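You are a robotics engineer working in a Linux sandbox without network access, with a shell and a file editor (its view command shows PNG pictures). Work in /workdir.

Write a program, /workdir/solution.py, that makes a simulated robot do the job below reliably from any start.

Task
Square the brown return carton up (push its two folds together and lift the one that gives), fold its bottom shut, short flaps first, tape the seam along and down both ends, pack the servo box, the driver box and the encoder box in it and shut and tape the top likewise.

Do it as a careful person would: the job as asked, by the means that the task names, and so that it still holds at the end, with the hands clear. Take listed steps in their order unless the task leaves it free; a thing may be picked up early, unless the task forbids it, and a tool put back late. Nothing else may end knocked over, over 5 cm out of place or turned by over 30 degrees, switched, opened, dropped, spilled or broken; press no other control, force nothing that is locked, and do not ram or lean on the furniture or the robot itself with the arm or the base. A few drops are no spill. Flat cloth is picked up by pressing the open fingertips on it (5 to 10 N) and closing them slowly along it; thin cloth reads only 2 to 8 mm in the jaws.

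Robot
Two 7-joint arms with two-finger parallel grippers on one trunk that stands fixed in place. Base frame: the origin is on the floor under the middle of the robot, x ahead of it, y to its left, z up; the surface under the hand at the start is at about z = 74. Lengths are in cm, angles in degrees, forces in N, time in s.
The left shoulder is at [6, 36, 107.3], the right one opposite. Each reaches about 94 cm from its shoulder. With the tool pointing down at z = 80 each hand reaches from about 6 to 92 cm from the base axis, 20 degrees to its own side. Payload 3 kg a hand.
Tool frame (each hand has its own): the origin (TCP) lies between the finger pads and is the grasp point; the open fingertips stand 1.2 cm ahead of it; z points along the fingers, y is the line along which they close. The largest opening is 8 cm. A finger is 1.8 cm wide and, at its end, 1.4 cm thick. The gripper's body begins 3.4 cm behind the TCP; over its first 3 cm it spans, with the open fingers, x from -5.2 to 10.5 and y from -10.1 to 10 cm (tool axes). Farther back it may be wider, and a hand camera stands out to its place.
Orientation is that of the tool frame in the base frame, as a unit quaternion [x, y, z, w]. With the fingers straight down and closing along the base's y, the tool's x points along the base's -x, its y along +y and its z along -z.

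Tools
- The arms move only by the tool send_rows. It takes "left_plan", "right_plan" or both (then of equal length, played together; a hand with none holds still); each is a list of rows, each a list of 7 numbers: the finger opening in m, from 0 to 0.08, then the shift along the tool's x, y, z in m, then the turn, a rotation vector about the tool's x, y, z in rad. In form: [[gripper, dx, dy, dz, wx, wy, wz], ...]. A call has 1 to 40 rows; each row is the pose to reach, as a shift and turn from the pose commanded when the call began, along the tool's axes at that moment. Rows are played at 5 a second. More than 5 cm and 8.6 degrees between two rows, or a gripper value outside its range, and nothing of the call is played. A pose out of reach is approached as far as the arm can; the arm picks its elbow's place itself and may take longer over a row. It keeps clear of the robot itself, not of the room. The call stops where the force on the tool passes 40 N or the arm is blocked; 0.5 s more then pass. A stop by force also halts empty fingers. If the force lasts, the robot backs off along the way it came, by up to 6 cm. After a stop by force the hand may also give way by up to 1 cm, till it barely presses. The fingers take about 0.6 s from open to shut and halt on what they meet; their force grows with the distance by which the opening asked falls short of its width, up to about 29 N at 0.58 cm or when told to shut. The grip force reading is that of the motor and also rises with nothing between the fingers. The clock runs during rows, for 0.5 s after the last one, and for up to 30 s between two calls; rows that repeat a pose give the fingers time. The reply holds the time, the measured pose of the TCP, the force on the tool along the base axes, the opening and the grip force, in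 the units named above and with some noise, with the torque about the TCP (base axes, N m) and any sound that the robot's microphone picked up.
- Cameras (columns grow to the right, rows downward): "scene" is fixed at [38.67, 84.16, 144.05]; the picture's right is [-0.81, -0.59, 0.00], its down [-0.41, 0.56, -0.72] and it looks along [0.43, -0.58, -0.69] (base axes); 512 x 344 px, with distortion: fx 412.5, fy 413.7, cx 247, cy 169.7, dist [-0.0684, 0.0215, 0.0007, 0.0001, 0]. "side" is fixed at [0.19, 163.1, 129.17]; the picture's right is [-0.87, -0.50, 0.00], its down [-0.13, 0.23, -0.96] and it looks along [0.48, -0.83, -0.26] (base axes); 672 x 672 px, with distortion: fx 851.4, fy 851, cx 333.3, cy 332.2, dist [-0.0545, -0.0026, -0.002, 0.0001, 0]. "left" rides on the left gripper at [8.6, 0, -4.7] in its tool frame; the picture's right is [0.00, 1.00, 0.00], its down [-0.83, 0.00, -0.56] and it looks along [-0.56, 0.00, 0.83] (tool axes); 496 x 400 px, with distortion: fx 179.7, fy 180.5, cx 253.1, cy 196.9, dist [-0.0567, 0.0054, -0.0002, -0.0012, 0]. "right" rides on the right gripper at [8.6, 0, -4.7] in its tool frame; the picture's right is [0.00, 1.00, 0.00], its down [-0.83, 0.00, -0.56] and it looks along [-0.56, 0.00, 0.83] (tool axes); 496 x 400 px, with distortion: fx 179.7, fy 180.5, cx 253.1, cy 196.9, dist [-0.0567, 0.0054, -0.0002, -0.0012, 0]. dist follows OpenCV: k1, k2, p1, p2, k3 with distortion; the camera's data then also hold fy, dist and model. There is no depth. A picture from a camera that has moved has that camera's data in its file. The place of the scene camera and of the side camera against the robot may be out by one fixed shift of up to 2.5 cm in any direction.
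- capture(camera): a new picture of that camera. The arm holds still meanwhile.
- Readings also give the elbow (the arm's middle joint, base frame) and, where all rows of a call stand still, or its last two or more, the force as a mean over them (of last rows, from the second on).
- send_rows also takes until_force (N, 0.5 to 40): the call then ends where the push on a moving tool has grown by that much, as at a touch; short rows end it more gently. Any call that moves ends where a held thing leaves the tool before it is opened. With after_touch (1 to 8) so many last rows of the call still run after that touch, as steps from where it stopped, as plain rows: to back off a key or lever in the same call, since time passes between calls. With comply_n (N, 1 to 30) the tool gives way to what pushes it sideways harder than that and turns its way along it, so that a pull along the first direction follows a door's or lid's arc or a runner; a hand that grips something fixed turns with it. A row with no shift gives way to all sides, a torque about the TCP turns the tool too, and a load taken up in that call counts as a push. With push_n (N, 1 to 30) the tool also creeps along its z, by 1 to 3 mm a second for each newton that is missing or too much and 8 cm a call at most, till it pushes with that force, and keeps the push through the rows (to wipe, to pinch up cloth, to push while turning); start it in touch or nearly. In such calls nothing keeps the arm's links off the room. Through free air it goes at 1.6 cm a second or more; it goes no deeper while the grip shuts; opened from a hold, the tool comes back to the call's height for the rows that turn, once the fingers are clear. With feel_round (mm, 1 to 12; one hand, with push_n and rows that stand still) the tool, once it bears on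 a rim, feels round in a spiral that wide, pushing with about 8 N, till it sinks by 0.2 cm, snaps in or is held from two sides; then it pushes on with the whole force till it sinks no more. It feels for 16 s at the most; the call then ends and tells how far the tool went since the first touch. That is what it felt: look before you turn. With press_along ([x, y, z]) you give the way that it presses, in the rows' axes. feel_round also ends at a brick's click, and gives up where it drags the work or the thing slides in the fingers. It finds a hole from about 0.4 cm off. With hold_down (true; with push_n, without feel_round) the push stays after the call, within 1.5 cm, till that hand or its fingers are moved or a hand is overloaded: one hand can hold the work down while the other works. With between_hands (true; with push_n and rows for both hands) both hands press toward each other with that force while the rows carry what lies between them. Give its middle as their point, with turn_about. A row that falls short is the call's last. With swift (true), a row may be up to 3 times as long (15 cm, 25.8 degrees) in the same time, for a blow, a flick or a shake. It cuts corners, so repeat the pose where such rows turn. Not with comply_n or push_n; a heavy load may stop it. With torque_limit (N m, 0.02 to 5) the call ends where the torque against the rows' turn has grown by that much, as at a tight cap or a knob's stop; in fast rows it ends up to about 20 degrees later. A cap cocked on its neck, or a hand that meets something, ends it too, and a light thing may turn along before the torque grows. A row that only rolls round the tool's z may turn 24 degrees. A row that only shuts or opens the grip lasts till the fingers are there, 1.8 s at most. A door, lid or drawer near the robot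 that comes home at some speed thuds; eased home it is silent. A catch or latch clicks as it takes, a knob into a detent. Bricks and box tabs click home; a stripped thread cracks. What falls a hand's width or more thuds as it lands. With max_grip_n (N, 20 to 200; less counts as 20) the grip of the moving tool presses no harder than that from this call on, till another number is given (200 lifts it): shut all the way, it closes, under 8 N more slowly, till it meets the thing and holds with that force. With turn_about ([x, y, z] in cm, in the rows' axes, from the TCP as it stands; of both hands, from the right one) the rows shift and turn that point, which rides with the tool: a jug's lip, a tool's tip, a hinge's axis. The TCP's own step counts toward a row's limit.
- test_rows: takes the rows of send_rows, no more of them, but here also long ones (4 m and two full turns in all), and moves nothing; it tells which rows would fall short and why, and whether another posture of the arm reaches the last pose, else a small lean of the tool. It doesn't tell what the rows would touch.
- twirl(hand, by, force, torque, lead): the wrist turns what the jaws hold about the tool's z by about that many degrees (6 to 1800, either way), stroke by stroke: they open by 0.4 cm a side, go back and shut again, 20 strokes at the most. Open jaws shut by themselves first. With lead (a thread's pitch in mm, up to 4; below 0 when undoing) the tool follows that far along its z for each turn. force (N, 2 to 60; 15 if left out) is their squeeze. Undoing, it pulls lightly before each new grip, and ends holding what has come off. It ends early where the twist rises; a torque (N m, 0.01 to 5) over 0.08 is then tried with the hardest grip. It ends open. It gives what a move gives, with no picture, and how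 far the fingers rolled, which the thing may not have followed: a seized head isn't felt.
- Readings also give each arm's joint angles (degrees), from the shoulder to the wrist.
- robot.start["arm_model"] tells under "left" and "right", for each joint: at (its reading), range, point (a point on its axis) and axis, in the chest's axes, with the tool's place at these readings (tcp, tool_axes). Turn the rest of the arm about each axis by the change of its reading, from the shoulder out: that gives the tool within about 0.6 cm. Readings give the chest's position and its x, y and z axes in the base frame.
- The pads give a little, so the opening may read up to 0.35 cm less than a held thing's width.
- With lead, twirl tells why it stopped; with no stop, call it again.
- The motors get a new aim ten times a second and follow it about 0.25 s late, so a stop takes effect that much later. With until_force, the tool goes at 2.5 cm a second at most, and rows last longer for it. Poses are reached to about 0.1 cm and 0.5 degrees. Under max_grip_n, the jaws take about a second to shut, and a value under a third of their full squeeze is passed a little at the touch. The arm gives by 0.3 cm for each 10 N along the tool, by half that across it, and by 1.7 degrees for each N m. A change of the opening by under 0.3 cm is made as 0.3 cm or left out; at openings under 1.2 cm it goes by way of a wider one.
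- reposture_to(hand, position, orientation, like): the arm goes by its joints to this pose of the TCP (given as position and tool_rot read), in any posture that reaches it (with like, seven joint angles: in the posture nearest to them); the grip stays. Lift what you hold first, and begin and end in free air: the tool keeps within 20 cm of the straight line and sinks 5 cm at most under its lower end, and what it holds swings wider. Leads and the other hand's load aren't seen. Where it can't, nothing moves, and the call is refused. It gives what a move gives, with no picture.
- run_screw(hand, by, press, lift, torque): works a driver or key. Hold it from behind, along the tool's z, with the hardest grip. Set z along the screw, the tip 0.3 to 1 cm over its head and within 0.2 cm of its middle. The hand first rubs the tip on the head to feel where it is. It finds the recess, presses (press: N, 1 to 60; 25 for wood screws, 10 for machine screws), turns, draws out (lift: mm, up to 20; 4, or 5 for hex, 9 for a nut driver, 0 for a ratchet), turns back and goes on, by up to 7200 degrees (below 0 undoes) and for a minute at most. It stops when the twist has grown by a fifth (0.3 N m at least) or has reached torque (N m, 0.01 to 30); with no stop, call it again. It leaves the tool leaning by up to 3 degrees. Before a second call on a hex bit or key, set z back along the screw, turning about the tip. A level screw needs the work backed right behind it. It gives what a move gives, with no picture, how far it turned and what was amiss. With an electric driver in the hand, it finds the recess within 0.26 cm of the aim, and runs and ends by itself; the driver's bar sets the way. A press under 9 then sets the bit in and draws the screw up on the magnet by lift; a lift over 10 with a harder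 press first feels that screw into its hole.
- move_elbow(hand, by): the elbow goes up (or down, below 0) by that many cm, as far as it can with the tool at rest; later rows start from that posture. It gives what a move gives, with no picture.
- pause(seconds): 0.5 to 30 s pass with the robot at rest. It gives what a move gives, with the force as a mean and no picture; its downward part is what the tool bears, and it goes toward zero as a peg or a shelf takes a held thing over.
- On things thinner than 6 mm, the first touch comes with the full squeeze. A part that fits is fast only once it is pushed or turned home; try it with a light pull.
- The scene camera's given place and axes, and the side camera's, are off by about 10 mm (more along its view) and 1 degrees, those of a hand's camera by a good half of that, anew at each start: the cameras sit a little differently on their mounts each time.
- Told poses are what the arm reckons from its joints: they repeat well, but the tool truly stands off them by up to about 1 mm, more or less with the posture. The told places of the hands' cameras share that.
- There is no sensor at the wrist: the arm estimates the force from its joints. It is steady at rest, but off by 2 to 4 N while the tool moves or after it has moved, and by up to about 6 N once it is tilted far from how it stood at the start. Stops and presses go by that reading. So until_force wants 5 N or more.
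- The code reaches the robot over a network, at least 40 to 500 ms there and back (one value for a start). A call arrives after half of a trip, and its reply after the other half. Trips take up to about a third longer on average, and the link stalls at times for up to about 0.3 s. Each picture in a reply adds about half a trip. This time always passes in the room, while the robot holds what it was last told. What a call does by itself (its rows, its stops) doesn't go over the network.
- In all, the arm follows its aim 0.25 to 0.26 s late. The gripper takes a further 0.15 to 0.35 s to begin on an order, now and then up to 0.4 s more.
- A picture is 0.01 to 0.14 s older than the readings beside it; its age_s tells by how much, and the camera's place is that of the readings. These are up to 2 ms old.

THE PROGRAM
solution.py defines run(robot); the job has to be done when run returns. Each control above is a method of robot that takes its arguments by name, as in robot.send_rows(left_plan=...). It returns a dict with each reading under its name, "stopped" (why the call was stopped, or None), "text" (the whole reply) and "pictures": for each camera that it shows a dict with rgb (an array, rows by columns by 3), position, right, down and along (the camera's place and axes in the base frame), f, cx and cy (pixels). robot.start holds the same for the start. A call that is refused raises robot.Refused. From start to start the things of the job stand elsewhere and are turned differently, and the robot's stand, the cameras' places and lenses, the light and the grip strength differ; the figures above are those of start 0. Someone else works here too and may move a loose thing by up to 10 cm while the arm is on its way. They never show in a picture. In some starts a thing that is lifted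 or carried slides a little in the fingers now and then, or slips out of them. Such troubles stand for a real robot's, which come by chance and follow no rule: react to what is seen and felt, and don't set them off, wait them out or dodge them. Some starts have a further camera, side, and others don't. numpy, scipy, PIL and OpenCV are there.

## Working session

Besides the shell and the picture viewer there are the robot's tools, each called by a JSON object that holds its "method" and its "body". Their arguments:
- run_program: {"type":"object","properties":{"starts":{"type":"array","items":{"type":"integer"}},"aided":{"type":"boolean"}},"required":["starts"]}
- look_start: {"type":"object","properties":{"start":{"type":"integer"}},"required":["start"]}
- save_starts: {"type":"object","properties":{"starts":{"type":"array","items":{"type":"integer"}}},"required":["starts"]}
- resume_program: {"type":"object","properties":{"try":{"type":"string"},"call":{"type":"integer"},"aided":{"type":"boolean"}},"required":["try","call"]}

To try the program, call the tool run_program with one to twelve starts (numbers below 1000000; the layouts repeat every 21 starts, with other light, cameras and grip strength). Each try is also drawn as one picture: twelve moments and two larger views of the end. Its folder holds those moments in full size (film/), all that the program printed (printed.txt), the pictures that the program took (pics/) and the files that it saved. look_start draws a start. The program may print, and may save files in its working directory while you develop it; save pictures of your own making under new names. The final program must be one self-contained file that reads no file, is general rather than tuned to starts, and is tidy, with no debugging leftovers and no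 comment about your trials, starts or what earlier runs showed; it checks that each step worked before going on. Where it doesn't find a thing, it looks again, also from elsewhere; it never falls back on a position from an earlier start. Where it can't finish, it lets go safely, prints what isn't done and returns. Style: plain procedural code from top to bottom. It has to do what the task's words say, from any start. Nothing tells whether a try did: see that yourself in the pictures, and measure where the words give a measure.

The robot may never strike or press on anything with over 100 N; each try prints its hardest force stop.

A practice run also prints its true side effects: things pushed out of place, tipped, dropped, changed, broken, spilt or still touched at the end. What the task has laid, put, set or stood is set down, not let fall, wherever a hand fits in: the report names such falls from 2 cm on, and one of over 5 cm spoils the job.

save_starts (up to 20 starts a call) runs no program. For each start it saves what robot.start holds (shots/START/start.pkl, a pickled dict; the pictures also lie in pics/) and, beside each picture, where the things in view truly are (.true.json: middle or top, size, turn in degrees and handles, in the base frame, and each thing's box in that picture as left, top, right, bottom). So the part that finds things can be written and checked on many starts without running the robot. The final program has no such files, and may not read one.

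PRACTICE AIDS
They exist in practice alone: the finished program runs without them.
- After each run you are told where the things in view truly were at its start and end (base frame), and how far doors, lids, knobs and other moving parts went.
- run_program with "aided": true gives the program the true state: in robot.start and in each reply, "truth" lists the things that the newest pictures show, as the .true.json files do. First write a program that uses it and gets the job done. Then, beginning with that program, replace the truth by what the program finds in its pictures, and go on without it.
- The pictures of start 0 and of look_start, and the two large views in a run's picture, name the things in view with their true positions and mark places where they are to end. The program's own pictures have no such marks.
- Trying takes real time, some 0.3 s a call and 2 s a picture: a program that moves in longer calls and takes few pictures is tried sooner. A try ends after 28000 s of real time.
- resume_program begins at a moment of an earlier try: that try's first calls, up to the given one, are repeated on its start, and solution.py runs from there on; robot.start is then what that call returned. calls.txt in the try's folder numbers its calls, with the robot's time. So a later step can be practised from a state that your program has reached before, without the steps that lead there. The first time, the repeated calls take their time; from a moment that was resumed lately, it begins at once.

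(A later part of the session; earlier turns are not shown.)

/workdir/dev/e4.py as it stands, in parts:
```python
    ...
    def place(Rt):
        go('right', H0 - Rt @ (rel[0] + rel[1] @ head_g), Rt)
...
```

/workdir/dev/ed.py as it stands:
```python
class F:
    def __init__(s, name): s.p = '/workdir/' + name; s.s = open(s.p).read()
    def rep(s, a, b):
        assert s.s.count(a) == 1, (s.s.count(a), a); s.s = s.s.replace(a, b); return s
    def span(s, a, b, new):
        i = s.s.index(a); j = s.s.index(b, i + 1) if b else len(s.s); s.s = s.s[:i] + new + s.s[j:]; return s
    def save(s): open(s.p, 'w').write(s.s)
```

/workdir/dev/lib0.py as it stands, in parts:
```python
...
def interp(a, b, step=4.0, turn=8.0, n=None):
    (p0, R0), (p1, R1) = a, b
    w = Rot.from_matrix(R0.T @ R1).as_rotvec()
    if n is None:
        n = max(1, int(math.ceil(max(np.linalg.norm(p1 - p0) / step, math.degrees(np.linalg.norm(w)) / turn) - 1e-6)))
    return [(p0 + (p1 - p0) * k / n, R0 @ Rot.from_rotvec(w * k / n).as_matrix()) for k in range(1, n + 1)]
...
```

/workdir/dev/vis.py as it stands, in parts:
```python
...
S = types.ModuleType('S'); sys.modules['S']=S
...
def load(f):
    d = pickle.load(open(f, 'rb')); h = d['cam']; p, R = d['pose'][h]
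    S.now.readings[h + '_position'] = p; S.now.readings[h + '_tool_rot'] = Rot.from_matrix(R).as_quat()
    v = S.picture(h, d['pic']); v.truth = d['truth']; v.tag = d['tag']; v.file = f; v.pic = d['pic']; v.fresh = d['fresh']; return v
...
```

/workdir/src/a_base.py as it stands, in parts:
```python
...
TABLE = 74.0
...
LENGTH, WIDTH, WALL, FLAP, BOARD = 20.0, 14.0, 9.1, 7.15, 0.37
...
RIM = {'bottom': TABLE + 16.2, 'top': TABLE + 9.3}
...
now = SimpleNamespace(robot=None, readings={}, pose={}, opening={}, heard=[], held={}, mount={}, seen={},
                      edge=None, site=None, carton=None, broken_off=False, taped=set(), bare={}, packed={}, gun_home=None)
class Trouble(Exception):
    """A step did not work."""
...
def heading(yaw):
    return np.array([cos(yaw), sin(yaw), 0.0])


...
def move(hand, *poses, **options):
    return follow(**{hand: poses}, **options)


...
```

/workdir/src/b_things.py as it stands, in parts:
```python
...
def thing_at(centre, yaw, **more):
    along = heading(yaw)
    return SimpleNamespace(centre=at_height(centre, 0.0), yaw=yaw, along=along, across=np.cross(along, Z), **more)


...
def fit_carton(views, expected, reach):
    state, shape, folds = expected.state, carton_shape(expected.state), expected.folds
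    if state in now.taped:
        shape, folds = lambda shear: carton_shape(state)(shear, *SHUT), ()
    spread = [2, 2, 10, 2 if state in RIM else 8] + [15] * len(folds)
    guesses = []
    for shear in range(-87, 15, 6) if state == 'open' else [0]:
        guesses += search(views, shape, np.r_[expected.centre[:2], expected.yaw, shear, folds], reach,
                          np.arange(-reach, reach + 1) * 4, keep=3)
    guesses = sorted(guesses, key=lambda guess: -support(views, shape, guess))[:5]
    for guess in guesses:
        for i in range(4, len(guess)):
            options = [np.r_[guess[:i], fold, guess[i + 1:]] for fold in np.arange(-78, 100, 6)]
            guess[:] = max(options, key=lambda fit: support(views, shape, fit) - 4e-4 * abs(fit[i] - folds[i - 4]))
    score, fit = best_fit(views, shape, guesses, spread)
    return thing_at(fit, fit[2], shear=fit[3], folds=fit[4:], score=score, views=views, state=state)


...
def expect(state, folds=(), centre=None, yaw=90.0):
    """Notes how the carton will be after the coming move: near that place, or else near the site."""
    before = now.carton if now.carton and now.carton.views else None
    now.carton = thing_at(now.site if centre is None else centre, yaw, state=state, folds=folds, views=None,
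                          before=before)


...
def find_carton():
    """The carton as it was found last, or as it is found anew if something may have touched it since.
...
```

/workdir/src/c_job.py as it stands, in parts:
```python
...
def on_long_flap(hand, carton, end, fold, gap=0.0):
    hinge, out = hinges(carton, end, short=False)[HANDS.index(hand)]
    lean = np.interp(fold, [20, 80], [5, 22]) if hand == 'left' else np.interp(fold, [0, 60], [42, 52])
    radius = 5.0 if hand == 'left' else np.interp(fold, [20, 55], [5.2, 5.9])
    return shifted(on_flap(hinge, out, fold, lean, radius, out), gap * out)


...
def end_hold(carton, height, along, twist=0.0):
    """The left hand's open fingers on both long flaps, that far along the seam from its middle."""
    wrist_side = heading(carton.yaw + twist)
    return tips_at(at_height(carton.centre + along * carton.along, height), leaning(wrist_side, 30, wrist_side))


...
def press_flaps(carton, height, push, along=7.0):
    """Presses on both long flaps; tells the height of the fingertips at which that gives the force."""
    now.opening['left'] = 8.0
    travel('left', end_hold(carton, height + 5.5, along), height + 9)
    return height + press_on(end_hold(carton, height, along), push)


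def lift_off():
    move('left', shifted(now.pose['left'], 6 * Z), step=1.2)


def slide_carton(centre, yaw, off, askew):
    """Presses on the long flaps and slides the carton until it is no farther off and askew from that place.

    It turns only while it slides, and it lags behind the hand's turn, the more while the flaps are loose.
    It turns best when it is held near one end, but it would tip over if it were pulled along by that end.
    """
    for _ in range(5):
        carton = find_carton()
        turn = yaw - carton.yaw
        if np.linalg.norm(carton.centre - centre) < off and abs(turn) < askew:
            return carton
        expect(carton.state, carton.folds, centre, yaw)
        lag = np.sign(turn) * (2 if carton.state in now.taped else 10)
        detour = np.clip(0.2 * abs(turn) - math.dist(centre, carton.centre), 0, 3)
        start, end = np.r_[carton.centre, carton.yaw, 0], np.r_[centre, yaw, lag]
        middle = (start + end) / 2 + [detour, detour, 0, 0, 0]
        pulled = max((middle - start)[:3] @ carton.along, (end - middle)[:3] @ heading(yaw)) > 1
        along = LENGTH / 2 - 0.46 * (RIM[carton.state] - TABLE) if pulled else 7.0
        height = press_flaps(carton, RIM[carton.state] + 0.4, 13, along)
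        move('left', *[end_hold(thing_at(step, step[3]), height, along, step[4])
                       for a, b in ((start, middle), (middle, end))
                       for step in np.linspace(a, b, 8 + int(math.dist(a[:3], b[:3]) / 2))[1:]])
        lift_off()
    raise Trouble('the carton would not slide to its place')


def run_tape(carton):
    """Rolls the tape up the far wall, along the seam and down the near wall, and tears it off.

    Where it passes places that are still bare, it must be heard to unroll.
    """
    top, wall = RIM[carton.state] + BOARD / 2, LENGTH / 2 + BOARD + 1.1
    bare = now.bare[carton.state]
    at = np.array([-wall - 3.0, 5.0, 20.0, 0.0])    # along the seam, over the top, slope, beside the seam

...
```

```bash
cd /workdir; cat > /tmp/p.py <<'E'
exec(open('/workdir/dev/ed.py').read())
f = F('src/c_job.py')
f.rep("lean = np.interp(fold, [20, 80], [5, 22]) if hand == 'left'", "lean = np.interp(fold, [-45, 20, 80], [-8, 5, 22]) if hand == 'left'")
f.span("def slide_carton(", "def run_tape(", '''def slide_carton(centre, yaw, off, askew):
    """Presses on the long flaps and slides the carton until it is no farther off and askew from that place.

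    It turns best about the end that is not held, and it lags behind the hand, the more while the flaps are loose.
    Pulled along by one end, it would tip over.
    """
    def hold(way):
        axis = heading(way[3])
        return end_hold(thing_at(way[:3] + LENGTH / 2 * axis, way[3]), height, along, way[4])

    for _ in range(5):
        carton = find_carton()
        turn = yaw - carton.yaw
        if np.linalg.norm(carton.centre - centre) < off and abs(turn) < askew:
            return carton
        expect(carton.state, carton.folds, centre, yaw)
        lag = np.sign(turn) * (2 if carton.state in now.taped else 9)
        start = np.r_[carton.centre - LENGTH / 2 * carton.along, carton.yaw, 0]
        end = np.r_[centre - LENGTH / 2 * heading(yaw), yaw, lag]
        middle = start + (end - start) * ([0.6, 0.6, 0, 0, 0] if turn > 0 else [0.4, 0.4, 0, 1, 1])
        pulled = (end - start)[:3] @ heading(middle[3]) > 1
        along = LENGTH / 2 - 0.46 * (RIM[carton.state] - TABLE) if pulled else 7.5
        height = press_flaps(carton, RIM[carton.state] + 0.4, 13, along)
        move('left', *[hold(way) for a, b in ((start, middle), (middle, end))
                       for way in np.linspace(a, b, 4 + int(math.dist(a[:3], b[:3]) / 2 + abs(b - a)[3] / 4))[1:]])
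        lift_off()
    raise Trouble('the carton would not slide to its place')


''')
f.save()
f = F('src/b_things.py')
f.rep("for fold in np.arange(-78, 100, 6)]", "for fold in np.arange(-78, 95 if i < 6 else 60, 6)]").save()
E
python3 /tmp/p.py; cat > dev/t6.py <<'E'
"""t6.py runs... : refit standing cartons offline, show those whose folds are off"""
exec(open('/workdir/dev/vis.py').read())
import multiprocessing as mp
def one(f):
    d=pickle.load(open(f,'rb'))
    if d['state'] not in S.RIM: return
    fs=[glob.glob(os.path.dirname(f)+'/look_%03d_*'%k)[0] for k in d['looks']]
    L=pickle.load(open(fs[-1],'rb')); S.now.mount.update(L['mount']); tr=L['truth']; state=d['state']
    true=np.array([round((tr.get('brown return carton %s %s flap' % (n, state)) or {'now': 999})['now']) for n in ('left', 'right', *(('back', 'front') if state == 'bottom' else ('front', 'back')))])
    if true.min()>88: return
    x=S.fit_carton([load(x) for x in fs],S.thing_at(*d['expected'],state=state,folds=d['folds']),d['reach'])
    return f.split('runs/')[-1],state,x.score,x.folds.round().astype(int),true,d['folds']
fs=[f for r in sys.argv[1:] for f in sorted(glob.glob('/workdir/runs/%s*/fit_*.pkl'%r))]
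rs=[r for r in mp.Pool(2).map(one,fs) if r]; bad=0; last=None
for f,st,s,est,true,ex in rs:
    if abs(est-true)[true<900].max()>10 or s<0.52:
        bad+=1
        if (f[:11],true.round(-1).tolist())!=last: print(f,st,'s%.2f'%s,est,true)
        last=(f[:11],true.round(-1).tolist())
print(bad,'of',len(rs))
E
time python3 dev/t6.py 071_start13 071_start16 067_start17
```

```text
071_start13/fit_079.pkl top s0.58 [85 86 49 40] [ 85  87 -50  42]
071_start16/fit_094.pkl top s0.75 [ 58  76 -49 -52] [ 59  62 -49 -53]
071_start16/fit_111.pkl top s0.66 [89 98 47 42] [87 86 49 46]
067_start17/fit_027.pkl bottom s0.49 [-1 -2  3 -2] [0 0 0 0]
067_start17/fit_033.pkl bottom s0.59 [112  89   9   2] [90 85  6  5]
7 of 66
real	2m58.189s
user	4m8.367s
sys	0m0.892s
```

```bash
cd /workdir; dev/go 15 99 071_start13 4
```

```text
resume at call 310
```

{"method": "resume_program", "body": {"try": "071_start13", "call": 310, "aided": true}}

```text
start 13: the program ran to its end; ended at 1048 s after 97 calls; force stops 0; side effects: none; picture: runs/072_start13/film.png
truly, at the start (base frame, cm): brown return carton middle [72.4, 36.8, 74.2], turned -90.0 degrees; servo box middle [77.0, 56.5, 76.1], turned 119.0 degrees; brown return carton inside top [68.4, 36.7, 81.3], turned -90.0 degrees; driver box middle [72.5, 72.7, 75.5], turned 87.0 degrees; encoder box middle [76.8, -21.0, 75.7], turned -41.0 degrees; brown return carton right bottom flap middle [64.7, 19.7, 74.4], turned to -0.0 degrees (shut 90.0, open 0.0); red tape gun middle [78.9, 4.1, 76.9], turned 2.0 degrees; brown return carton back bottom flap middle [64.3, 22.7, 75.1], turned to 0.0 degrees (shut 90.0, open 0.0); brown return carton right wall middle [72.5, 19.7, 74.4], turned to 2.0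 degrees (shut 90.0, open 0.0); brown return carton back wall middle [72.4, 22.8, 75.1], turned to 178.0 degrees (shut 90.0, open 0.0); brown return carton right top flap middle [80.2, 19.8, 74.4], turned to -0.0 degrees (shut 90.0, open 0.0); brown return carton left bottom flap middle [64.6, 39.7, 74.8], turned to 0.0 degrees (shut 90.0, open 0.0); brown return carton back top flap middle [80.6, 22.8, 75.1], turned to 0.0 degrees (shut 90.0, open 0.0); brown return carton front bottom flap middle [64.2, 36.7, 74.2], turned to 0.0 degrees (shut 90.0, open 0.0); brown return carton left wall middle [72.3, 39.8, 74.8], turned to 2.0 degrees (shut 90.0, open 0.0)
truly, at the end (base frame, cm): brown return carton middle [75.6, 25.6, 78.7], turned -92.0 degrees; servo box middle [69.1, 32.2, 76.8], turned -2.0 degrees; brown return carton inside top [68.4, 25.8, 74.8], turned -92.0 degrees; driver box middle [68.9, 19.4, 76.2], turned -1.0 degrees; encoder box middle [68.7, 24.9, 76.2], turned 177.0 degrees; brown return carton left top flap middle [68.6, 32.4, 82.9], turned to 90.0 degrees (shut 90.0, open 0.0); brown return carton left wall middle [68.7, 35.9, 78.7], turned to 89.3 degrees (shut 90.0, open 0.0); brown return carton back top flap middle [64.8, 25.8, 83.3], turned to 90.3 degrees (shut 90.0, open 0.0); brown return carton front top flap middle [72.0, 25.7, 83.3], turned to 90.3 degrees (shut 90.0, open 0.0); brown return carton back wall middle [61.2, 25.9, 78.7], turned to 90.7 degrees (shut 90.0, open 0.0); brown return carton left bottom flap middle [68.6, 32.4, 74.5], turned to 89.7 degrees (shut 90.0, open 0.0); brown return carton right top flap middle [68.2, 19.1, 82.9], turned to 90.0 degrees (shut 90.0, open 0.0); brown return carton back bottom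 flap middle [64.8, 25.8, 74.2], turned to 90.0 degrees (shut 90.0, open 0.0); brown return carton front bottom flap middle [72.0, 25.7, 74.2], turned to 90.0 degrees (shut 90.0, open 0.0); brown return carton right wall middle [68.1, 15.6, 78.7], turned to 89.3 degrees (shut 90.0, open 0.0); brown return carton right bottom flap middle [68.2, 19.1, 74.5], turned to 89.7 degrees (shut 90.0, open 0.0)
truly, parts that move: brown return carton right bottom flap turns from 90 (shut) to 0 (open) degrees: -0 at the start, -0 to 154.6 on the way, 89.7 at the end; brown return carton back bottom flap turns from 90 (shut) to 0 (open) degrees: 0 at the start, 0 to 90.2 on the way, 90 at the end; brown return carton right wall turns from 90 (shut) to 0 (open) degrees: 2 at the start, 2 to 135 on the way, 89.3 at the end; brown return carton back wall turns from 90 (shut) to 0 (open) degrees: 178 at the start, 45 to 178 on the way, 90.7 at the end; brown return carton right top flap turns from 90 (shut) to 0 (open) degrees: -0 at the start, -137.9 to 125.9 on the way, 90 at the end; brown return carton left bottom flap turns from 90 (shut) to 0 (open) degrees: 0 at the start, 0 to 157 on the way, 89.7 at the end; brown return carton back top flap turns from 90 (shut) to 0 (open) degrees: 0 at the start, -101.7 to 90.3 on the way, 90.3 at the end; brown return carton front bottom flap turns from 90 (shut) to 0 (open) degrees: 0 at the start, 0 to 90.4 on the way, 90 at the end
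```

```bash
cd /workdir; grep -E "slide_carton|  carton top|TROUBLE|tape |reach|limit" runs/072_start13/log.txt | cut -c1-150; dev/go 0 99 - 4
```

```text
   carton top [68.69 16.8 ] 88 sh-1 s0.79 [-72 -73 -50 -52] err [-0.03 -0.27] 0.2 true [-71, -72, -50, -52]
   carton top [68.67 16.74] 88 sh-0 s0.70 [ 59  62 -50 -52] err [-0.05 -0.12] -0.0 true [59, 60, -50, -52]
   carton top [69.14 16.85] 88 sh-1 s0.60 [86 82 38 30] err [ 0.12 -0.01] 0.2 true [86, 86, 36, 41]
   found tape gun [85.19 -7.46] 0 s0.83 err [-0.11 -0.16] -0.6
   pre tape gun s0.64
345 slide_carton:1331 L60.1,-0.5,85.2 F-3,6,12 q86,47,-47 | C68.6,5.6,78.7_y-7_t90 bt=86 ft=85 [servo_61.4,-0.2,76.8_y83_t0] [drive_74.1,-1.6,76.2_y84
   carton top [67.63 -1.68] 173 sh-1 s0.64 [90 89 37 44] err [-0.18 -0.14] 0.0 true [87, 87, 43, 42]
   carton top [68.   -1.66] 173 sh-2 s0.65 [] err [-0.01 -0.22] 0.3 true [90, 90, 90, 90]
387 slide_carton:1331 L68.6,32.1,85.0 F4,-7,13 q-62,69,69 R66.1,-24.1,104.0 F0,-0,-4 o2.20 | C75.7,25.5,78.7_y-92_t90 [servo_69.2,32.1,76.8_y-2_t0] [d
   carton top [68.35 25.68] 87 sh-2 s0.61 [] err [-0.08 -0.08] -0.6 true [90, 90, 90, 90]
   found tape gun [78.99  3.82] 2 s0.83 err [-0.11 -0.08] 0.2
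   tape 40 42 76 74 73 72 72 82 85 86 85 85 74 71
```

{"method": "run_program", "body": {"starts": [17,18,19,20,0,1], "aided": true}}

```text
start 17: the program ran to its end; ended at 1071 s after 437 calls; force stops 1, the hardest at 47 N; side effects: none; picture: runs/073_start17/film.png
truly, at the start (base frame, cm): brown return carton middle [70.8, 38.4, 74.2], turned -112.0 degrees; servo box middle [61.6, 70.7, 76.1], turned 102.0 degrees; brown return carton inside top [67.1, 39.9, 81.3], turned -112.0 degrees; driver box middle [83.3, 67.5, 75.5], turned 32.0 degrees; encoder box middle [63.0, -22.4, 75.7], turned -22.0 degrees; red tape gun middle [74.4, 5.4, 76.9], turned 3.0 degrees; brown return carton right wall middle [64.5, 22.6, 74.4], turned to 2.0 degrees (shut 90.0, open 0.0); brown return carton back wall middle [65.6, 25.4, 75.1], turned to 178.0 degrees (shut 90.0, open 0.0); brown return carton back top flap middle [73.2, 22.4, 75.1], turned to 0.0 degrees (shut 90.0, open 0.0); brown return carton right bottom flap middle [57.3, 25.5, 74.4], turned to -0.0 degrees (shut 90.0, open 0.0); brown return carton left bottom flap middle [64.7, 44.1, 74.8], turned to 0.0 degrees (shut 90.0, open 0.0); brown return carton front bottom flap middle [63.2, 41.4, 74.2], turned to 0.0 degrees (shut 90.0, open 0.0); brown return carton back bottom flap middle [58.1, 28.4, 75.1], turned to 0.0 degrees (shut 90.0, open 0.0)
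truly, at the end (base frame, cm): brown return carton middle [70.3, 27.2, 78.7], turned -92.0 degrees; servo box middle [63.4, 34.0, 76.8], turned -1.0 degrees; brown return carton inside top [63.1, 27.4, 74.8], turned -92.0 degrees; driver box middle [63.2, 21.1, 76.2], turned 179.0 degrees; encoder box middle [63.8, 26.8, 76.2], turned 179.0 degrees; brown return carton left top flap middle [63.3, 34.0, 82.9], turned to 90.0 degrees (shut 90.0, open 0.0); brown return carton left wall middle [63.4, 37.6, 78.7], turned to 89.7 degrees (shut 90.0, open 0.0); brown return carton back top flap middle [59.5, 27.5, 83.3], turned to 90.3 degrees (shut 90.0, open 0.0); brown return carton front top flap middle [66.7, 27.3, 83.3], turned to 90.3 degrees (shut 90.0, open 0.0); brown return carton back wall middle [55.9, 27.6, 78.7], turned to 90.3 degrees (shut 90.0, open 0.0); brown return carton left bottom flap middle [63.3, 34.0, 74.5], turned to 89.7 degrees (shut 90.0, open 0.0); brown return carton right top flap middle [62.9, 20.8, 82.9], turned to 90.0 degrees (shut 90.0, open 0.0); brown return carton back bottom flap middle [59.5, 27.5, 74.2], turned to 90.0 degrees (shut 90.0, open 0.0); brown return carton front bottom flap middle [66.7, 27.3, 74.2], turned to 90.0 degrees (shut 90.0, open 0.0); brown return carton right wall middle [62.8, 17.2, 78.7], turned to 89.7 degrees (shut 90.0, open 0.0); brown return carton right bottom flap middle [62.9, 20.8, 74.5], turned to 89.7 degrees (shut 90.0, open 0.0)
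truly, parts that move: brown return carton right wall turns from 90 (shut) to 0 (open) degrees: 2 at the start, 2 to 135 on the way, 89.7 at the end; brown return carton back wall turns from 90 (shut) to 0 (open) degrees: 178 at the start, 45 to 178 on the way, 90.3 at the end; brown return carton back top flap turns from 90 (shut) to 0 (open) degrees: 0 at the start, -101.5 to 90.3 on the way, 90.3 at the end; brown return carton right bottom flap turns from 90 (shut) to 0 (open) degrees: -0 at the start, -0 to 155.9 on the way, 89.7 at the end; brown return carton left bottom flap turns from 90 (shut) to 0 (open) degrees: 0 at the start, 0 to 164.4 on the way, 89.7 at the end; brown return carton front bottom flap turns from 90 (shut) to 0 (open) degrees: 0 at the start, 0 to 90.3 on the way, 90 at the end; brown return carton back bottom flap turns from 90 (shut) to 0 (open) degrees: 0 at the start, 0 to 90.4 on the way, 90 at the end; brown return carton left wall turns from 90 (shut) to 0 (open) degrees: 2 at the start, 2 to 135 on the way, 89.7 at the end
TROUBLE 7 102 stopped in row 11 (left hand): the force on the tool passed its limit at 47 N (the readings are from after the stop); th

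start 18: the program ran to its end; ended at 1044 s after 433 calls; force stops 0; side effects: none; picture: runs/073_start18/film.png
truly, at the start (base frame, cm): brown return carton middle [72.3, 36.0, 74.2], turned -90.0 degrees; servo box middle [71.1, 73.2, 76.1], turned -125.0 degrees; brown return carton inside top [68.3, 36.0, 81.3], turned -90.0 degrees; driver box middle [70.1, 57.4, 75.5], turned 20.0 degrees; encoder box middle [64.6, -15.7, 75.7], turned -48.0 degrees; brown return carton left bottom flap middle [64.5, 39.0, 74.8], turned to 0.0 degrees (shut 90.0, open 0.0); brown return carton right bottom flap middle [64.5, 19.0, 74.4], turned to -0.0 degrees (shut 90.0, open 0.0); brown return carton back bottom flap middle [64.2, 22.0, 75.1], turned to 0.0 degrees (shut 90.0, open 0.0); brown return carton front bottom flap middle [64.2, 36.0, 74.2], turned to 0.0 degrees (shut 90.0, open 0.0); brown return carton left wall middle [72.3, 39.0, 74.8], turned to 2.0 degrees (shut 90.0, open 0.0); red tape gun middle [75.2, 2.4, 76.9], turned 2.0 degrees; brown return carton back wall middle [72.3, 22.0, 75.1], turned to 178.0 degrees (shut 90.0, open 0.0); brown return carton left top flap middle [80.0, 39.0, 74.8], turned to 0.0 degrees (shut 90.0, open 0.0)
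truly, at the end (base frame, cm): brown return carton middle [70.4, 24.1, 78.7], turned -92.0 degrees; servo box middle [63.7, 30.7, 76.8], turned 179.0 degrees; brown return carton inside top [63.2, 24.3, 74.8], turned -92.0 degrees; driver box middle [63.5, 18.1, 76.2], turned 177.0 degrees; encoder box middle [63.8, 23.6, 76.2], turned 178.0 degrees; brown return carton left top flap middle [63.4, 30.9, 82.9], turned to 89.7 degrees (shut 90.0, open 0.0); brown return carton left wall middle [63.5, 34.5, 78.7], turned to 89.7 degrees (shut 90.0, open 0.0); brown return carton back top flap middle [59.6, 24.4, 83.3], turned to 89.9 degrees (shut 90.0, open 0.0); brown return carton front top flap middle [66.8, 24.2, 83.3], turned to 89.9 degrees (shut 90.0, open 0.0); brown return carton back wall middle [56.0, 24.5, 78.7], turned to 90.3 degrees (shut 90.0, open 0.0); brown return carton left bottom flap middle [63.4, 30.9, 74.5], turned to 89.7 degrees (shut 90.0, open 0.0); brown return carton right top flap middle [63.0, 17.7, 82.9], turned to 89.7 degrees (shut 90.0, open 0.0); brown return carton back bottom flap middle [59.6, 24.4, 74.2], turned to 90.0 degrees (shut 90.0, open 0.0); brown return carton front bottom flap middle [66.8, 24.2, 74.2], turned to 90.0 degrees (shut 90.0, open 0.0); red tape gun middle [75.6, 2.5, 76.9], turned 2.0 degrees; brown return carton right wall middle [62.9, 14.1, 78.7], turned to 89.7 degrees (shut 90.0, open 0.0)
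truly, parts that move: brown return carton left bottom flap turns from 90 (shut) to 0 (open) degrees: 0 at the start, 0 to 162.2 on the way, 89.7 at the end; brown return carton right bottom flap turns from 90 (shut) to 0 (open) degrees: -0 at the start, -0 to 155.8 on the way, 89.7 at the end; brown return carton back bottom flap turns from 90 (shut) to 0 (open) degrees: 0 at the start, 0 to 90.1 on the way, 90 at the end; brown return carton front bottom flap turns from 90 (shut) to 0 (open) degrees: 0 at the start, 0 to 90.1 on the way, 90 at the end; brown return carton left wall turns from 90 (shut) to 0 (open) degrees: 2 at the start, 2 to 135 on the way, 89.7 at the end; brown return carton back wall turns from 90 (shut) to 0 (open) degrees: 178 at the start, 45 to 178 on the way, 90.3 at the end; brown return carton left top flap turns from 90 (shut) to 0 (open) degrees: 0 at the start, -137.5 to 123.2 on the way, 89.7 at the end; brown return carton front top flap turns from 90 (shut) to 0 (open) degrees: 0 at the start, -94.1 to 89.9 on the way, 89.9 at the end

start 19: the program ran to its end; ended at 1108 s after 416 calls; force stops 0; side effects: none; picture: runs/073_start19/film.png
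truly, at the start (base frame, cm): brown return carton middle [65.7, 34.4, 74.2], turned -72.0 degrees; servo box middle [61.9, 66.1, 76.1], turned -133.0 degrees; brown return carton inside top [62.0, 33.1, 81.3], turned -72.0 degrees; driver box middle [83.2, 45.7, 75.5], turned -131.0 degrees; encoder box middle [65.7, -16.8, 75.7], turned 45.0 degrees; red tape gun middle [71.7, 1.5, 76.9], turned -1.0 degrees; brown return carton right bottom flap middle [63.6, 15.8, 74.4], turned to -0.0 degrees (shut 90.0, open 0.0); brown return carton back bottom flap middle [62.3, 18.6, 75.1], turned to 0.0 degrees (shut 90.0, open 0.0); brown return carton right wall middle [71.0, 18.2, 74.4], turned to 2.0 degrees (shut 90.0, open 0.0); brown return carton back wall middle [70.1, 21.1, 75.1], turned to 178.0 degrees (shut 90.0, open 0.0); brown return carton left bottom flap middle [57.4, 34.8, 74.8], turned to 0.0 degrees (shut 90.0, open 0.0); brown return carton front bottom flap middle [58.0, 31.9, 74.2], turned to 0.0 degrees (shut 90.0, open 0.0); brown return carton left wall middle [64.8, 37.2, 74.8], turned to 2.0 degrees (shut 90.0, open 0.0); brown return carton back top flap middle [77.8, 23.6, 75.1], turned to 0.0 degrees (shut 90.0, open 0.0)
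truly, at the end (base frame, cm): brown return carton middle [70.6, 23.1, 78.7], turned -93.0 degrees; servo box middle [64.2, 29.9, 76.8], turned 177.0 degrees; brown return carton inside top [63.4, 23.5, 74.8], turned -93.0 degrees; driver box middle [63.4, 17.3, 76.2], turned 176.0 degrees; encoder box middle [63.6, 22.7, 76.2], turned 177.0 degrees; brown return carton left top flap middle [63.8, 30.1, 82.9], turned to 90.0 degrees (shut 90.0, open 0.0); brown return carton left wall middle [63.9, 33.6, 78.7], turned to 89.5 degrees (shut 90.0, open 0.0); brown return carton back top flap middle [59.8, 23.6, 83.3], turned to 90.3 degrees (shut 90.0, open 0.0); brown return carton front top flap middle [67.0, 23.3, 83.3], turned to 90.3 degrees (shut 90.0, open 0.0); brown return carton back wall middle [56.2, 23.8, 78.7], turned to 90.5 degrees (shut 90.0, open 0.0); brown return carton left bottom flap middle [63.8, 30.1, 74.5], turned to 89.7 degrees (shut 90.0, open 0.0); brown return carton right top flap middle [63.0, 16.9, 82.9], turned to 90.0 degrees (shut 90.0, open 0.0); brown return carton back bottom flap middle [59.8, 23.6, 74.2], turned to 90.0 degrees (shut 90.0, open 0.0); red tape gun middle [71.7, 1.5, 76.9], turned -1.0 degrees; brown return carton front bottom flap middle [67.0, 23.3, 74.2], turned to 90.0 degrees (shut 90.0, open 0.0); brown return carton right wall middle [62.9, 13.3, 78.7], turned to 89.5 degrees (shut 90.0, open 0.0)
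truly, parts that move: brown return carton right bottom flap turns from 90 (shut) to 0 (open) degrees: -0 at the start, -0 to 157.4 on the way, 89.7 at the end; brown return carton back bottom flap turns from 90 (shut) to 0 (open) degrees: 0 at the start, 0 to 90.3 on the way, 90 at the end; brown return carton right wall turns from 90 (shut) to 0 (open) degrees: 2 at the start, 2 to 135 on the way, 89.5 at the end; brown return carton back wall turns from 90 (shut) to 0 (open) degrees: 178 at the start, 45 to 178 on the way, 90.5 at the end; brown return carton left bottom flap turns from 90 (shut) to 0 (open) degrees: 0 at the start, 0 to 157.4 on the way, 89.7 at the end; brown return carton front bottom flap turns from 90 (shut) to 0 (open) degrees: 0 at the start, 0 to 90.4 on the way, 90 at the end; brown return carton left wall turns from 90 (shut) to 0 (open) degrees: 2 at the start, 2 to 135 on the way, 89.5 at the end; brown return carton back top flap turns from 90 (shut) to 0 (open) degrees: 0 at the start, -99 to 90.3 on the way, 90.3 at the end

start 20: the program ran to its end; ended at 1098 s after 449 calls; force stops 0; side effects: none; picture: runs/073_start20/film.png
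truly, at the start (base frame, cm): brown return carton middle [76.1, 34.1, 74.2], turned 141.0 degrees; servo box middle [76.7, 67.6, 76.1], turned 133.0 degrees; brown return carton inside top [78.6, 37.2, 81.3], turned 141.0 degrees; driver box middle [62.9, 64.1, 75.5], turned -41.0 degrees; encoder box middle [61.4, -13.4, 75.7], turned -143.0 degrees; brown return carton right top flap middle [58.0, 38.8, 74.4], turned to -0.0 degrees (shut 90.0, open 0.0); brown return carton right wall middle [62.9, 44.8, 74.4], turned to 2.0 degrees (shut 90.0, open 0.0); brown return carton back top flap middle [60.1, 36.6, 75.1], turned to 0.0 degrees (shut 90.0, open 0.0); brown return carton back wall middle [65.3, 42.9, 75.1], turned to 178.0 degrees (shut 90.0, open 0.0); brown return carton back bottom flap middle [70.4, 49.2, 75.1], turned to 0.0 degrees (shut 90.0, open 0.0); brown return carton front top flap middle [71.0, 27.8, 74.2], turned to 0.0 degrees (shut 90.0, open 0.0); brown return carton left top flap middle [73.6, 26.2, 74.8], turned to 0.0 degrees (shut 90.0, open 0.0); brown return carton left wall middle [78.5, 32.2, 74.8], turned to 2.0 degrees (shut 90.0, open 0.0)
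truly, at the end (base frame, cm): brown return carton middle [70.4, 29.0, 78.7], turned -92.0 degrees; servo box middle [64.0, 35.0, 76.8], turned -177.0 degrees; brown return carton inside top [63.3, 29.3, 74.8], turned -92.0 degrees; driver box middle [64.0, 22.9, 76.2], turned 178.0 degrees; encoder box middle [64.2, 28.1, 76.3], turned -1.0 degrees; brown return carton left top flap middle [63.5, 35.9, 82.9], turned to 89.7 degrees (shut 90.0, open 0.0); brown return carton back top flap middle [59.6, 29.4, 83.3], turned to 90.0 degrees (shut 90.0, open 0.0); brown return carton left wall middle [63.6, 39.5, 78.7], turned to 90.0 degrees (shut 90.0, open 0.0); brown return carton front top flap middle [66.9, 29.2, 83.3], turned to 90.0 degrees (shut 90.0, open 0.0); brown return carton back wall middle [56.1, 29.5, 78.8], turned to 90.0 degrees (shut 90.0, open 0.0); brown return carton right top flap middle [63.0, 22.7, 82.9], turned to 89.7 degrees (shut 90.0, open 0.0); brown return carton left bottom flap middle [63.5, 35.9, 74.6], turned to 89.7 degrees (shut 90.0, open 0.0); brown return carton back bottom flap middle [59.6, 29.4, 74.2], turned to 89.9 degrees (shut 90.0, open 0.0); brown return carton front bottom flap middle [66.9, 29.2, 74.2], turned to 89.9 degrees (shut 90.0, open 0.0); brown return carton right wall middle [62.9, 19.1, 78.7], turned to 90.0 degrees (shut 90.0, open 0.0)
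truly, parts that move: brown return carton right top flap turns from 90 (shut) to 0 (open) degrees: -0 at the start, -138.9 to 128.8 on the way, 89.7 at the end; brown return carton right wall turns from 90 (shut) to 0 (open) degrees: 2 at the start, 2 to 135 on the way, 90 at the end; brown return carton back top flap turns from 90 (shut) to 0 (open) degrees: 0 at the start, -106.8 to 90.1 on the way, 90 at the end; brown return carton back wall turns from 90 (shut) to 0 (open) degrees: 178 at the start, 45 to 178 on the way, 90 at the end; brown return carton back bottom flap turns from 90 (shut) to 0 (open) degrees: 0 at the start, 0 to 89.9 on the way, 89.9 at the end; brown return carton front top flap turns from 90 (shut) to 0 (open) degrees: 0 at the start, -96.4 to 90 on the way, 90 at the end; brown return carton left top flap turns from 90 (shut) to 0 (open) degrees: 0 at the start, -136.9 to 123.1 on the way, 89.7 at the end; brown return carton left wall turns from 90 (shut) to 0 (open) degrees: 2 at the start, 2 to 135 on the way, 90 at the end

start 0: the program ran to its end; ended at 1070 s after 451 calls; force stops 0; side effects: none; picture: runs/073_start0/film.png
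truly, at the start (base frame, cm): brown return carton middle [72.8, 29.0, 74.2], turned -94.0 degrees; servo box middle [73.6, 58.6, 76.1], turned 101.0 degrees; brown return carton inside top [68.8, 29.3, 81.3], turned -94.0 degrees; driver box middle [85.3, 44.8, 75.5], turned 25.0 degrees; encoder box middle [78.9, -17.8, 75.7], turned -143.0 degrees; brown return carton right bottom flap middle [63.8, 12.6, 74.4], turned to -0.0 degrees (shut 90.0, open 0.0); brown return carton back bottom flap middle [63.7, 15.7, 75.1], turned to 0.0 degrees (shut 90.0, open 0.0); brown return carton back wall middle [71.8, 15.1, 75.1], turned to 178.0 degrees (shut 90.0, open 0.0); brown return carton back top flap middle [79.9, 14.5, 75.1], turned to 0.0 degrees (shut 90.0, open 0.0); red tape gun middle [84.8, -1.1, 76.9], turned -6.0 degrees; brown return carton front bottom flap middle [64.7, 29.6, 74.2], turned to 0.0 degrees (shut 90.0, open 0.0); brown return carton left bottom flap middle [65.3, 32.6, 74.8], turned to 0.0 degrees (shut 90.0, open 0.0); brown return carton left wall middle [73.0, 32.0, 74.8], turned to 2.0 degrees (shut 90.0, open 0.0); brown return carton front top flap middle [80.9, 28.5, 74.2], turned to 0.0 degrees (shut 90.0, open 0.0)
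truly, at the end (base frame, cm): brown return carton middle [75.2, 20.5, 78.7], turned -91.0 degrees; servo box middle [68.6, 27.0, 76.8], turned -2.0 degrees; brown return carton inside top [68.0, 20.7, 74.8], turned -91.0 degrees; driver box middle [67.9, 14.0, 76.2], turned 178.0 degrees; encoder box middle [68.3, 19.4, 76.3], turned -1.0 degrees; brown return carton left top flap middle [68.2, 27.3, 82.9], turned to 90.0 degrees (shut 90.0, open 0.0); brown return carton left wall middle [68.2, 30.8, 78.7], turned to 89.8 degrees (shut 90.0, open 0.0); brown return carton back top flap middle [64.4, 20.7, 83.3], turned to 90.3 degrees (shut 90.0, open 0.0); brown return carton front top flap middle [71.7, 20.6, 83.3], turned to 90.3 degrees (shut 90.0, open 0.0); brown return carton back wall middle [60.9, 20.8, 78.7], turned to 90.2 degrees (shut 90.0, open 0.0); brown return carton left bottom flap middle [68.2, 27.3, 74.5], turned to 89.7 degrees (shut 90.0, open 0.0); brown return carton right top flap middle [67.9, 14.0, 82.9], turned to 90.0 degrees (shut 90.0, open 0.0); brown return carton back bottom flap middle [64.4, 20.7, 74.2], turned to 90.0 degrees (shut 90.0, open 0.0); brown return carton right wall middle [67.8, 10.5, 78.7], turned to 89.8 degrees (shut 90.0, open 0.0); brown return carton front bottom flap middle [71.7, 20.6, 74.2], turned to 90.0 degrees (shut 90.0, open 0.0)
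truly, parts that move: brown return carton right bottom flap turns from 90 (shut) to 0 (open) degrees: -0 at the start, -0 to 156.2 on the way, 89.7 at the end; brown return carton back bottom flap turns from 90 (shut) to 0 (open) degrees: 0 at the start, 0 to 90.3 on the way, 90 at the end; brown return carton back wall turns from 90 (shut) to 0 (open) degrees: 178 at the start, 45 to 178 on the way, 90.2 at the end; brown return carton back top flap turns from 90 (shut) to 0 (open) degrees: 0 at the start, -104 to 90.3 on the way, 90.3 at the end; brown return carton front bottom flap turns from 90 (shut) to 0 (open) degrees: 0 at the start, 0 to 90.4 on the way, 90 at the end; brown return carton left bottom flap turns from 90 (shut) to 0 (open) degrees: 0 at the start, 0 to 157.7 on the way, 89.7 at the end; brown return carton left wall turns from 90 (shut) to 0 (open) degrees: 2 at the start, 2 to 135 on the way, 89.8 at the end; brown return carton front top flap turns from 90 (shut) to 0 (open) degrees: 0 at the start, -95.3 to 90.3 on the way, 90.3 at the end
TROUBLE 12 275 stopped in row 6 (left hand): the held thing left the tool; the commanded pose is now the measured one

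start 1: the program ran to its end; ended at 1033 s after 418 calls; force stops 0; side effects: none; picture: runs/073_start1/film.png
truly, at the start (base frame, cm): brown return carton middle [70.4, 29.5, 74.2], turned -63.0 degrees; servo box middle [86.6, 49.8, 76.1], turned -163.0 degrees; brown return carton inside top [66.8, 27.7, 81.3], turned -63.0 degrees; driver box middle [71.5, 61.8, 75.5], turned -99.0 degrees; encoder box middle [79.6, -26.6, 75.7], turned -167.0 degrees; brown return carton back bottom flap middle [69.5, 13.3, 75.1], turned to 0.0 degrees (shut 90.0, open 0.0); brown return carton right bottom flap middle [71.2, 10.8, 74.4], turned to -0.0 degrees (shut 90.0, open 0.0); red tape gun middle [78.5, -5.7, 76.9], turned -2.0 degrees; brown return carton back wall middle [76.7, 17.0, 75.1], turned to 178.0 degrees (shut 90.0, open 0.0); brown return carton right wall middle [78.1, 14.3, 74.4], turned to 2.0 degrees (shut 90.0, open 0.0); brown return carton left bottom flap middle [62.1, 28.6, 74.8], turned to 0.0 degrees (shut 90.0, open 0.0); brown return carton front bottom flap middle [63.1, 25.8, 74.2], turned to 0.0 degrees (shut 90.0, open 0.0); brown return carton right top flap middle [85.0, 17.8, 74.4], turned to -0.0 degrees (shut 90.0, open 0.0); brown return carton back top flap middle [84.0, 20.7, 75.1], turned to 0.0 degrees (shut 90.0, open 0.0); brown return carton left wall middle [69.0, 32.2, 74.8], turned to 2.0 degrees (shut 90.0, open 0.0)
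truly, at the end (base frame, cm): brown return carton middle [76.5, 18.1, 78.7], turned -91.0 degrees; servo box middle [69.9, 25.3, 76.8], turned 0.0 degrees; brown return carton inside top [69.4, 18.2, 74.8], turned -91.0 degrees; driver box middle [69.9, 12.0, 76.2], turned 179.0 degrees; encoder box middle [79.9, -26.1, 75.7], turned -168.0 degrees; brown return carton left top flap middle [69.6, 31.8, 84.1], turned to -71.1 degrees (shut 90.0, open 0.0); brown return carton right top flap middle [69.1, 4.6, 84.0], turned to -71.7 degrees (shut 90.0, open 0.0); brown return carton back top flap middle [59.4, 18.4, 85.5], turned to -51.6 degrees (shut 90.0, open 0.0); brown return carton left wall middle [69.5, 28.4, 78.7], turned to 89.8 degrees (shut 90.0, open 0.0); brown return carton back wall middle [62.2, 18.3, 78.7], turned to 90.2 degrees (shut 90.0, open 0.0); brown return carton left bottom flap middle [69.5, 24.8, 74.6], turned to 89.8 degrees (shut 90.0, open 0.0); brown return carton right wall middle [69.1, 8.0, 78.7], turned to 89.8 degrees (shut 90.0, open 0.0); brown return carton front top flap middle [79.2, 18.0, 85.7], turned to -47.5 degrees (shut 90.0, open 0.0); brown return carton back bottom flap middle [65.7, 18.2, 74.2], turned to 90.2 degrees (shut 90.0, open 0.0); red tape gun middle [85.6, -7.5, 76.9], turned 0.0 degrees; brown return carton front bottom flap middle [73.0, 18.1, 74.2], turned to 90.2 degrees (shut 90.0, open 0.0)
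truly, parts that move: brown return carton back bottom flap turns from 90 (shut) to 0 (open) degrees: 0 at the start, 0 to 90.4 on the way, 90.2 at the end; brown return carton right bottom flap turns from 90 (shut) to 0 (open) degrees: -0 at the start, -0 to 155.9 on the way, 89.8 at the end; brown return carton back wall turns from 90 (shut) to 0 (open) degrees: 178 at the start, 45 to 178 on the way, 90.2 at the end; brown return carton right wall turns from 90 (shut) to 0 (open) degrees: 2 at the start, 2 to 135 on the way, 89.8 at the end; brown return carton left bottom flap turns from 90 (shut) to 0 (open) degrees: 0 at the start, 0 to 155.1 on the way, 89.8 at the end; brown return carton front bottom flap turns from 90 (shut) to 0 (open) degrees: 0 at the start, 0 to 90.3 on the way, 90.2 at the end; brown return carton right top flap turns from 90 (shut) to 0 (open) degrees: -0 at the start, -137 to 1.4 on the way, -71.7 at the end; brown return carton back top flap turns from 90 (shut) to 0 (open) degrees: 0 at the start, -101.3 to 3.1 on the way, -51.6 at the end
TROUBLE 14 328 the encoder box did not go into the carton
TROUBLE 14 357 the encoder box did not go into the carton
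TROUBLE 14 384 the encoder box did not go into the carton
TROUBLE 14 411 the encoder box did not go into the carton
```

```bash
cd /workdir; sed -n '/#### 12 /,/TROUBLE/p' runs/073_start1/log.txt | grep -E "pack:|release|inside|####|carton top|TROUBLE|grip" | cut -c1-190; echo; sed -n '/#### 7 /,/TROUBLE/p' runs/073_start17/log.txt | cut -c1-200;  sed -n '/TROUBLE/,/#### 8/p' runs/073_start17/log.txt | grep -E "fold_|carton bot" | cut -c1-200
```

```text
#### 12 opening its top t=636
   grip left 17.8
279 pack:890 L67.5,73.0,79.3 F-0,0,-3 o5.13 | [servo_67.3,73.0,77.0_y-180_t0]  
280 pack:891 L69.6,24.4,93.3 F0,2,-3 o5.13 q-19,32,39 | bb=90 fb=90 ft=-48 lb=90 lw=90 [servo_69.8,25.4,90.6_y6_t21]  
281 pack:891 L69.7,23.0,93.2 F1,1,-3 o5.13 q-17,32,39 | [servo_69.9,24.0,90.6_y1_t22]  
282 pack:892 L69.7,22.9,80.2 F-1,1,-3 o5.13 q-12,46,32 | C76.5,17.7,78.7_y-91_t90 [servo_69.9,24.0,77.6_y0_t22]  stopped in row 28 (left hand): the force on the tool changed by as much as wa
283 release:779 L69.6,23.0,80.2 F-1,2,-1 o5.81 q-12,46,32 | C76.5,18.1,78.7_y-91_t90 [servo_69.9,25.3,76.8_y0_t0]  
284 pack:896 L69.5,22.6,83.2 F-2,2,-1 o5.81 q-13,42,34 |   
285 pack:897 L69.4,22.6,95.2 F-1,0,0 o5.81 q-17,30,40 |   
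   found inside servo box [ 69.8  25.3 359.7] s0.88 err [-0.13  0.04] -0.3
#### 13 packing the servo box t=691
   carton top [69.33 18.37] 89 sh1 s0.75 [-67 -71 -49 -51] err [0.01 0.17] 0.2 true [-71, -72, -48, -52]
   grip left 17.3
303 pack:890 L71.4,61.6,78.1 F-0,0,-0 o4.59 | ft=-48  
304 pack:891 L69.5,13.0,93.4 F2,1,0 o4.45 q-29,38,51 | rb=90 [drive_69.8,12.3,90.9_y179_t16]  
305 pack:892 L69.6,13.0,79.3 F3,-0,5 o4.45 q-19,51,38 | [drive_69.8,12.2,76.8_y179_t16]  
306 release:779 L69.6,12.9,79.2 F2,1,4 o5.17 q-19,52,38 | ft=-50 [drive_69.8,11.9,76.2_y179_t0]  
307 pack:896 L69.4,13.3,82.1 F2,1,0 o5.17 q-21,48,40 | ft=-48  
308 pack:897 L69.4,13.2,94.0 F2,0,0 o5.17 q-30,38,52 |   
   found inside servo box [69.7 25.4  0.5] s0.87 err [-0.16  0.06] 0.5
   found inside driver box [ 69.6  12.  179.5] s0.90 err [-0.17  0.06] 0.5
#### 14 packing the driver box t=746
   carton top [69.42 18.05] 89 sh0 s0.75 [-73 -69 -50 -51] err [ 0.1  -0.15] 0.4 true [-71, -72, -48, -52]
   grip right 17.1
326 pack:890 R79.8,-26.4,78.5 F0,2,-2 o4.90 | [encod_79.6,-26.5,76.7_y-167_t0]  
327 pack:891 R69.8,15.6,93.2 F-1,-0,-1 o4.90 | fb=90 [encod_70.0,15.5,91.1_y-7_t2]  
328 pack:892 R69.6,15.8,81.5 F-1,1,1 o4.90 | [encod_69.9,15.8,79.4_y-7_t2]  stopped in row 27 (right hand): the force on the tool changed by as much as was asked; the commanded pose now lies
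TROUBLE the encoder box did not go into the carton

#### 7 standing it bottom up t=194
94 fold_short_flaps:1165 L63.3,36.6,93.7 F-0,-2,0 q-26,17,22 R63.2,0.3,93.8 F0,1,0 |   
95 fold_short_flaps:1166 L63.2,31.4,88.0 F-0,-6,2 R63.1,5.5,88.1 F1,6,-0 | C55.9,18.3,85.6_y-90_t90 lb=163 lw=89 rb=151  
96 fold_short_flaps:1167 L63.2,30.9,92.2 F-0,-2,-1 q-23,18,25 R63.2,6.1,92.3 F1,2,-0 | C55.9,18.6,85.6_y-90_t90 lb=86 lw=88 rb=79  
97 fold_short_flaps:1168 L63.2,30.9,100.2 F-1,-1,-0 q-24,10,25 R63.2,6.1,100.2 F-1,1,-2 |   
98 carton_views:700 L52.4,32.1,110.4 F0,-2,0 q-23,-23,22 R52.2,5.0,110.5 F0,2,-3 |   
   carton bottom [63.32 18.36] 90 sh3 s0.54 [103  81   3  -3] err [0.24 0.03] -0.0 true [86, 79, 0, 0]
101 fold_long_flaps_together:1183 L73.5,18.3,96.5 F-0,-1,0 q-8,36,29 R52.7,18.4,95.7 F2,-0,-1 |   
102 fold_long_flaps_together:1184 L70.0,18.6,96.8 F9,-2,4 q-10,34,30 R56.0,19.5,95.7 F-6,1,1 | bb=16 fb=18 ft=2 lw=90 rb=80  stopped in row 11 (left hand): the force on the tool passed its limit at 47
TROUBLE stopped in row 11 (left hand): the force on the tool passed its limit at 47 N (the readings are from after the stop); the commanded pose is now the measured one
   carton bottom [66.17 18.75] 90 sh3 s0.55 [90 81  7  1] err [0.29 0.12] -0.3 true [86, 79, 4, 5]
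   carton bottom [66.17 18.75] 90 sh3 s0.55 [90 81  7  1] err [0.29 0.12] -0.3 true [86, 79, 4, 5]
   carton bottom [66.17 18.75] 90 sh3 s0.55 [90 81  7  1] err [0.29 0.12] -0.3 true [86, 79, 4, 5]
108 fold_short_flaps:1165 L66.3,36.0,93.4 F0,-2,-0 R66.2,1.5,93.5 F0,-1,-2 |   
109 fold_short_flaps:1166 L66.3,31.8,88.0 F-1,-6,0 R66.2,5.7,88.0 F1,5,1 | C58.7,18.7,85.6_y-90_t90 lb=164 rb=156  
110 fold_short_flaps:1167 L66.3,31.2,92.2 F-0,-1,-1 R66.2,6.4,92.2 F2,1,-2 | C58.7,18.9,85.6_y-90_t90 lb=91 rb=85  
111 fold_short_flaps:1168 L66.3,31.2,100.3 F-1,-1,1 R66.1,6.3,100.2 F-0,0,-1 |   
   carton bottom [66.14 18.91] 90 sh1 s0.56 [116  88   7   2] err [0.26 0.27] 0.0 true [91, 85, 4, 5]
115 fold_long_flaps_together:1183 L76.2,19.0,96.3 F1,-1,1 R55.5,19.0,95.8 F2,1,-1 |   
116 fold_long_flaps_together:1184 L71.2,19.1,95.2 F6,-1,4 R61.0,19.1,94.7 F-3,0,1 | C59.0,18.9,85.7_y-90_t90 bb=43 bt=2 fb=40 rb=88  
117 fold_long_flaps_together:1185 L69.7,19.1,92.3 F3,2,6 R62.7,19.2,92.3 F-0,4,6 | C59.3,19.0,85.6_y-90_t90 bb=86 fb=82 rb=90  
118 fold_long_flaps_together:1186 L72.0,19.0,95.8 F-0,-0,-2 R60.0,19.0,95.3 F2,1,-1 | C59.5,18.9,85.6_y-90_t90 bb=43 fb=40 rb=87  
119 fold_long_flaps_together:1187 L72.0,19.0,101.7 F1,1,-0 R60.0,19.0,101.3 F1,2,-2 |   
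   carton bottom [66.78 18.84] 90 sh2 s0.56 [90 90 45 33] err [0.1  0.12] 0.1 true [91, 87, 43, 40]
```

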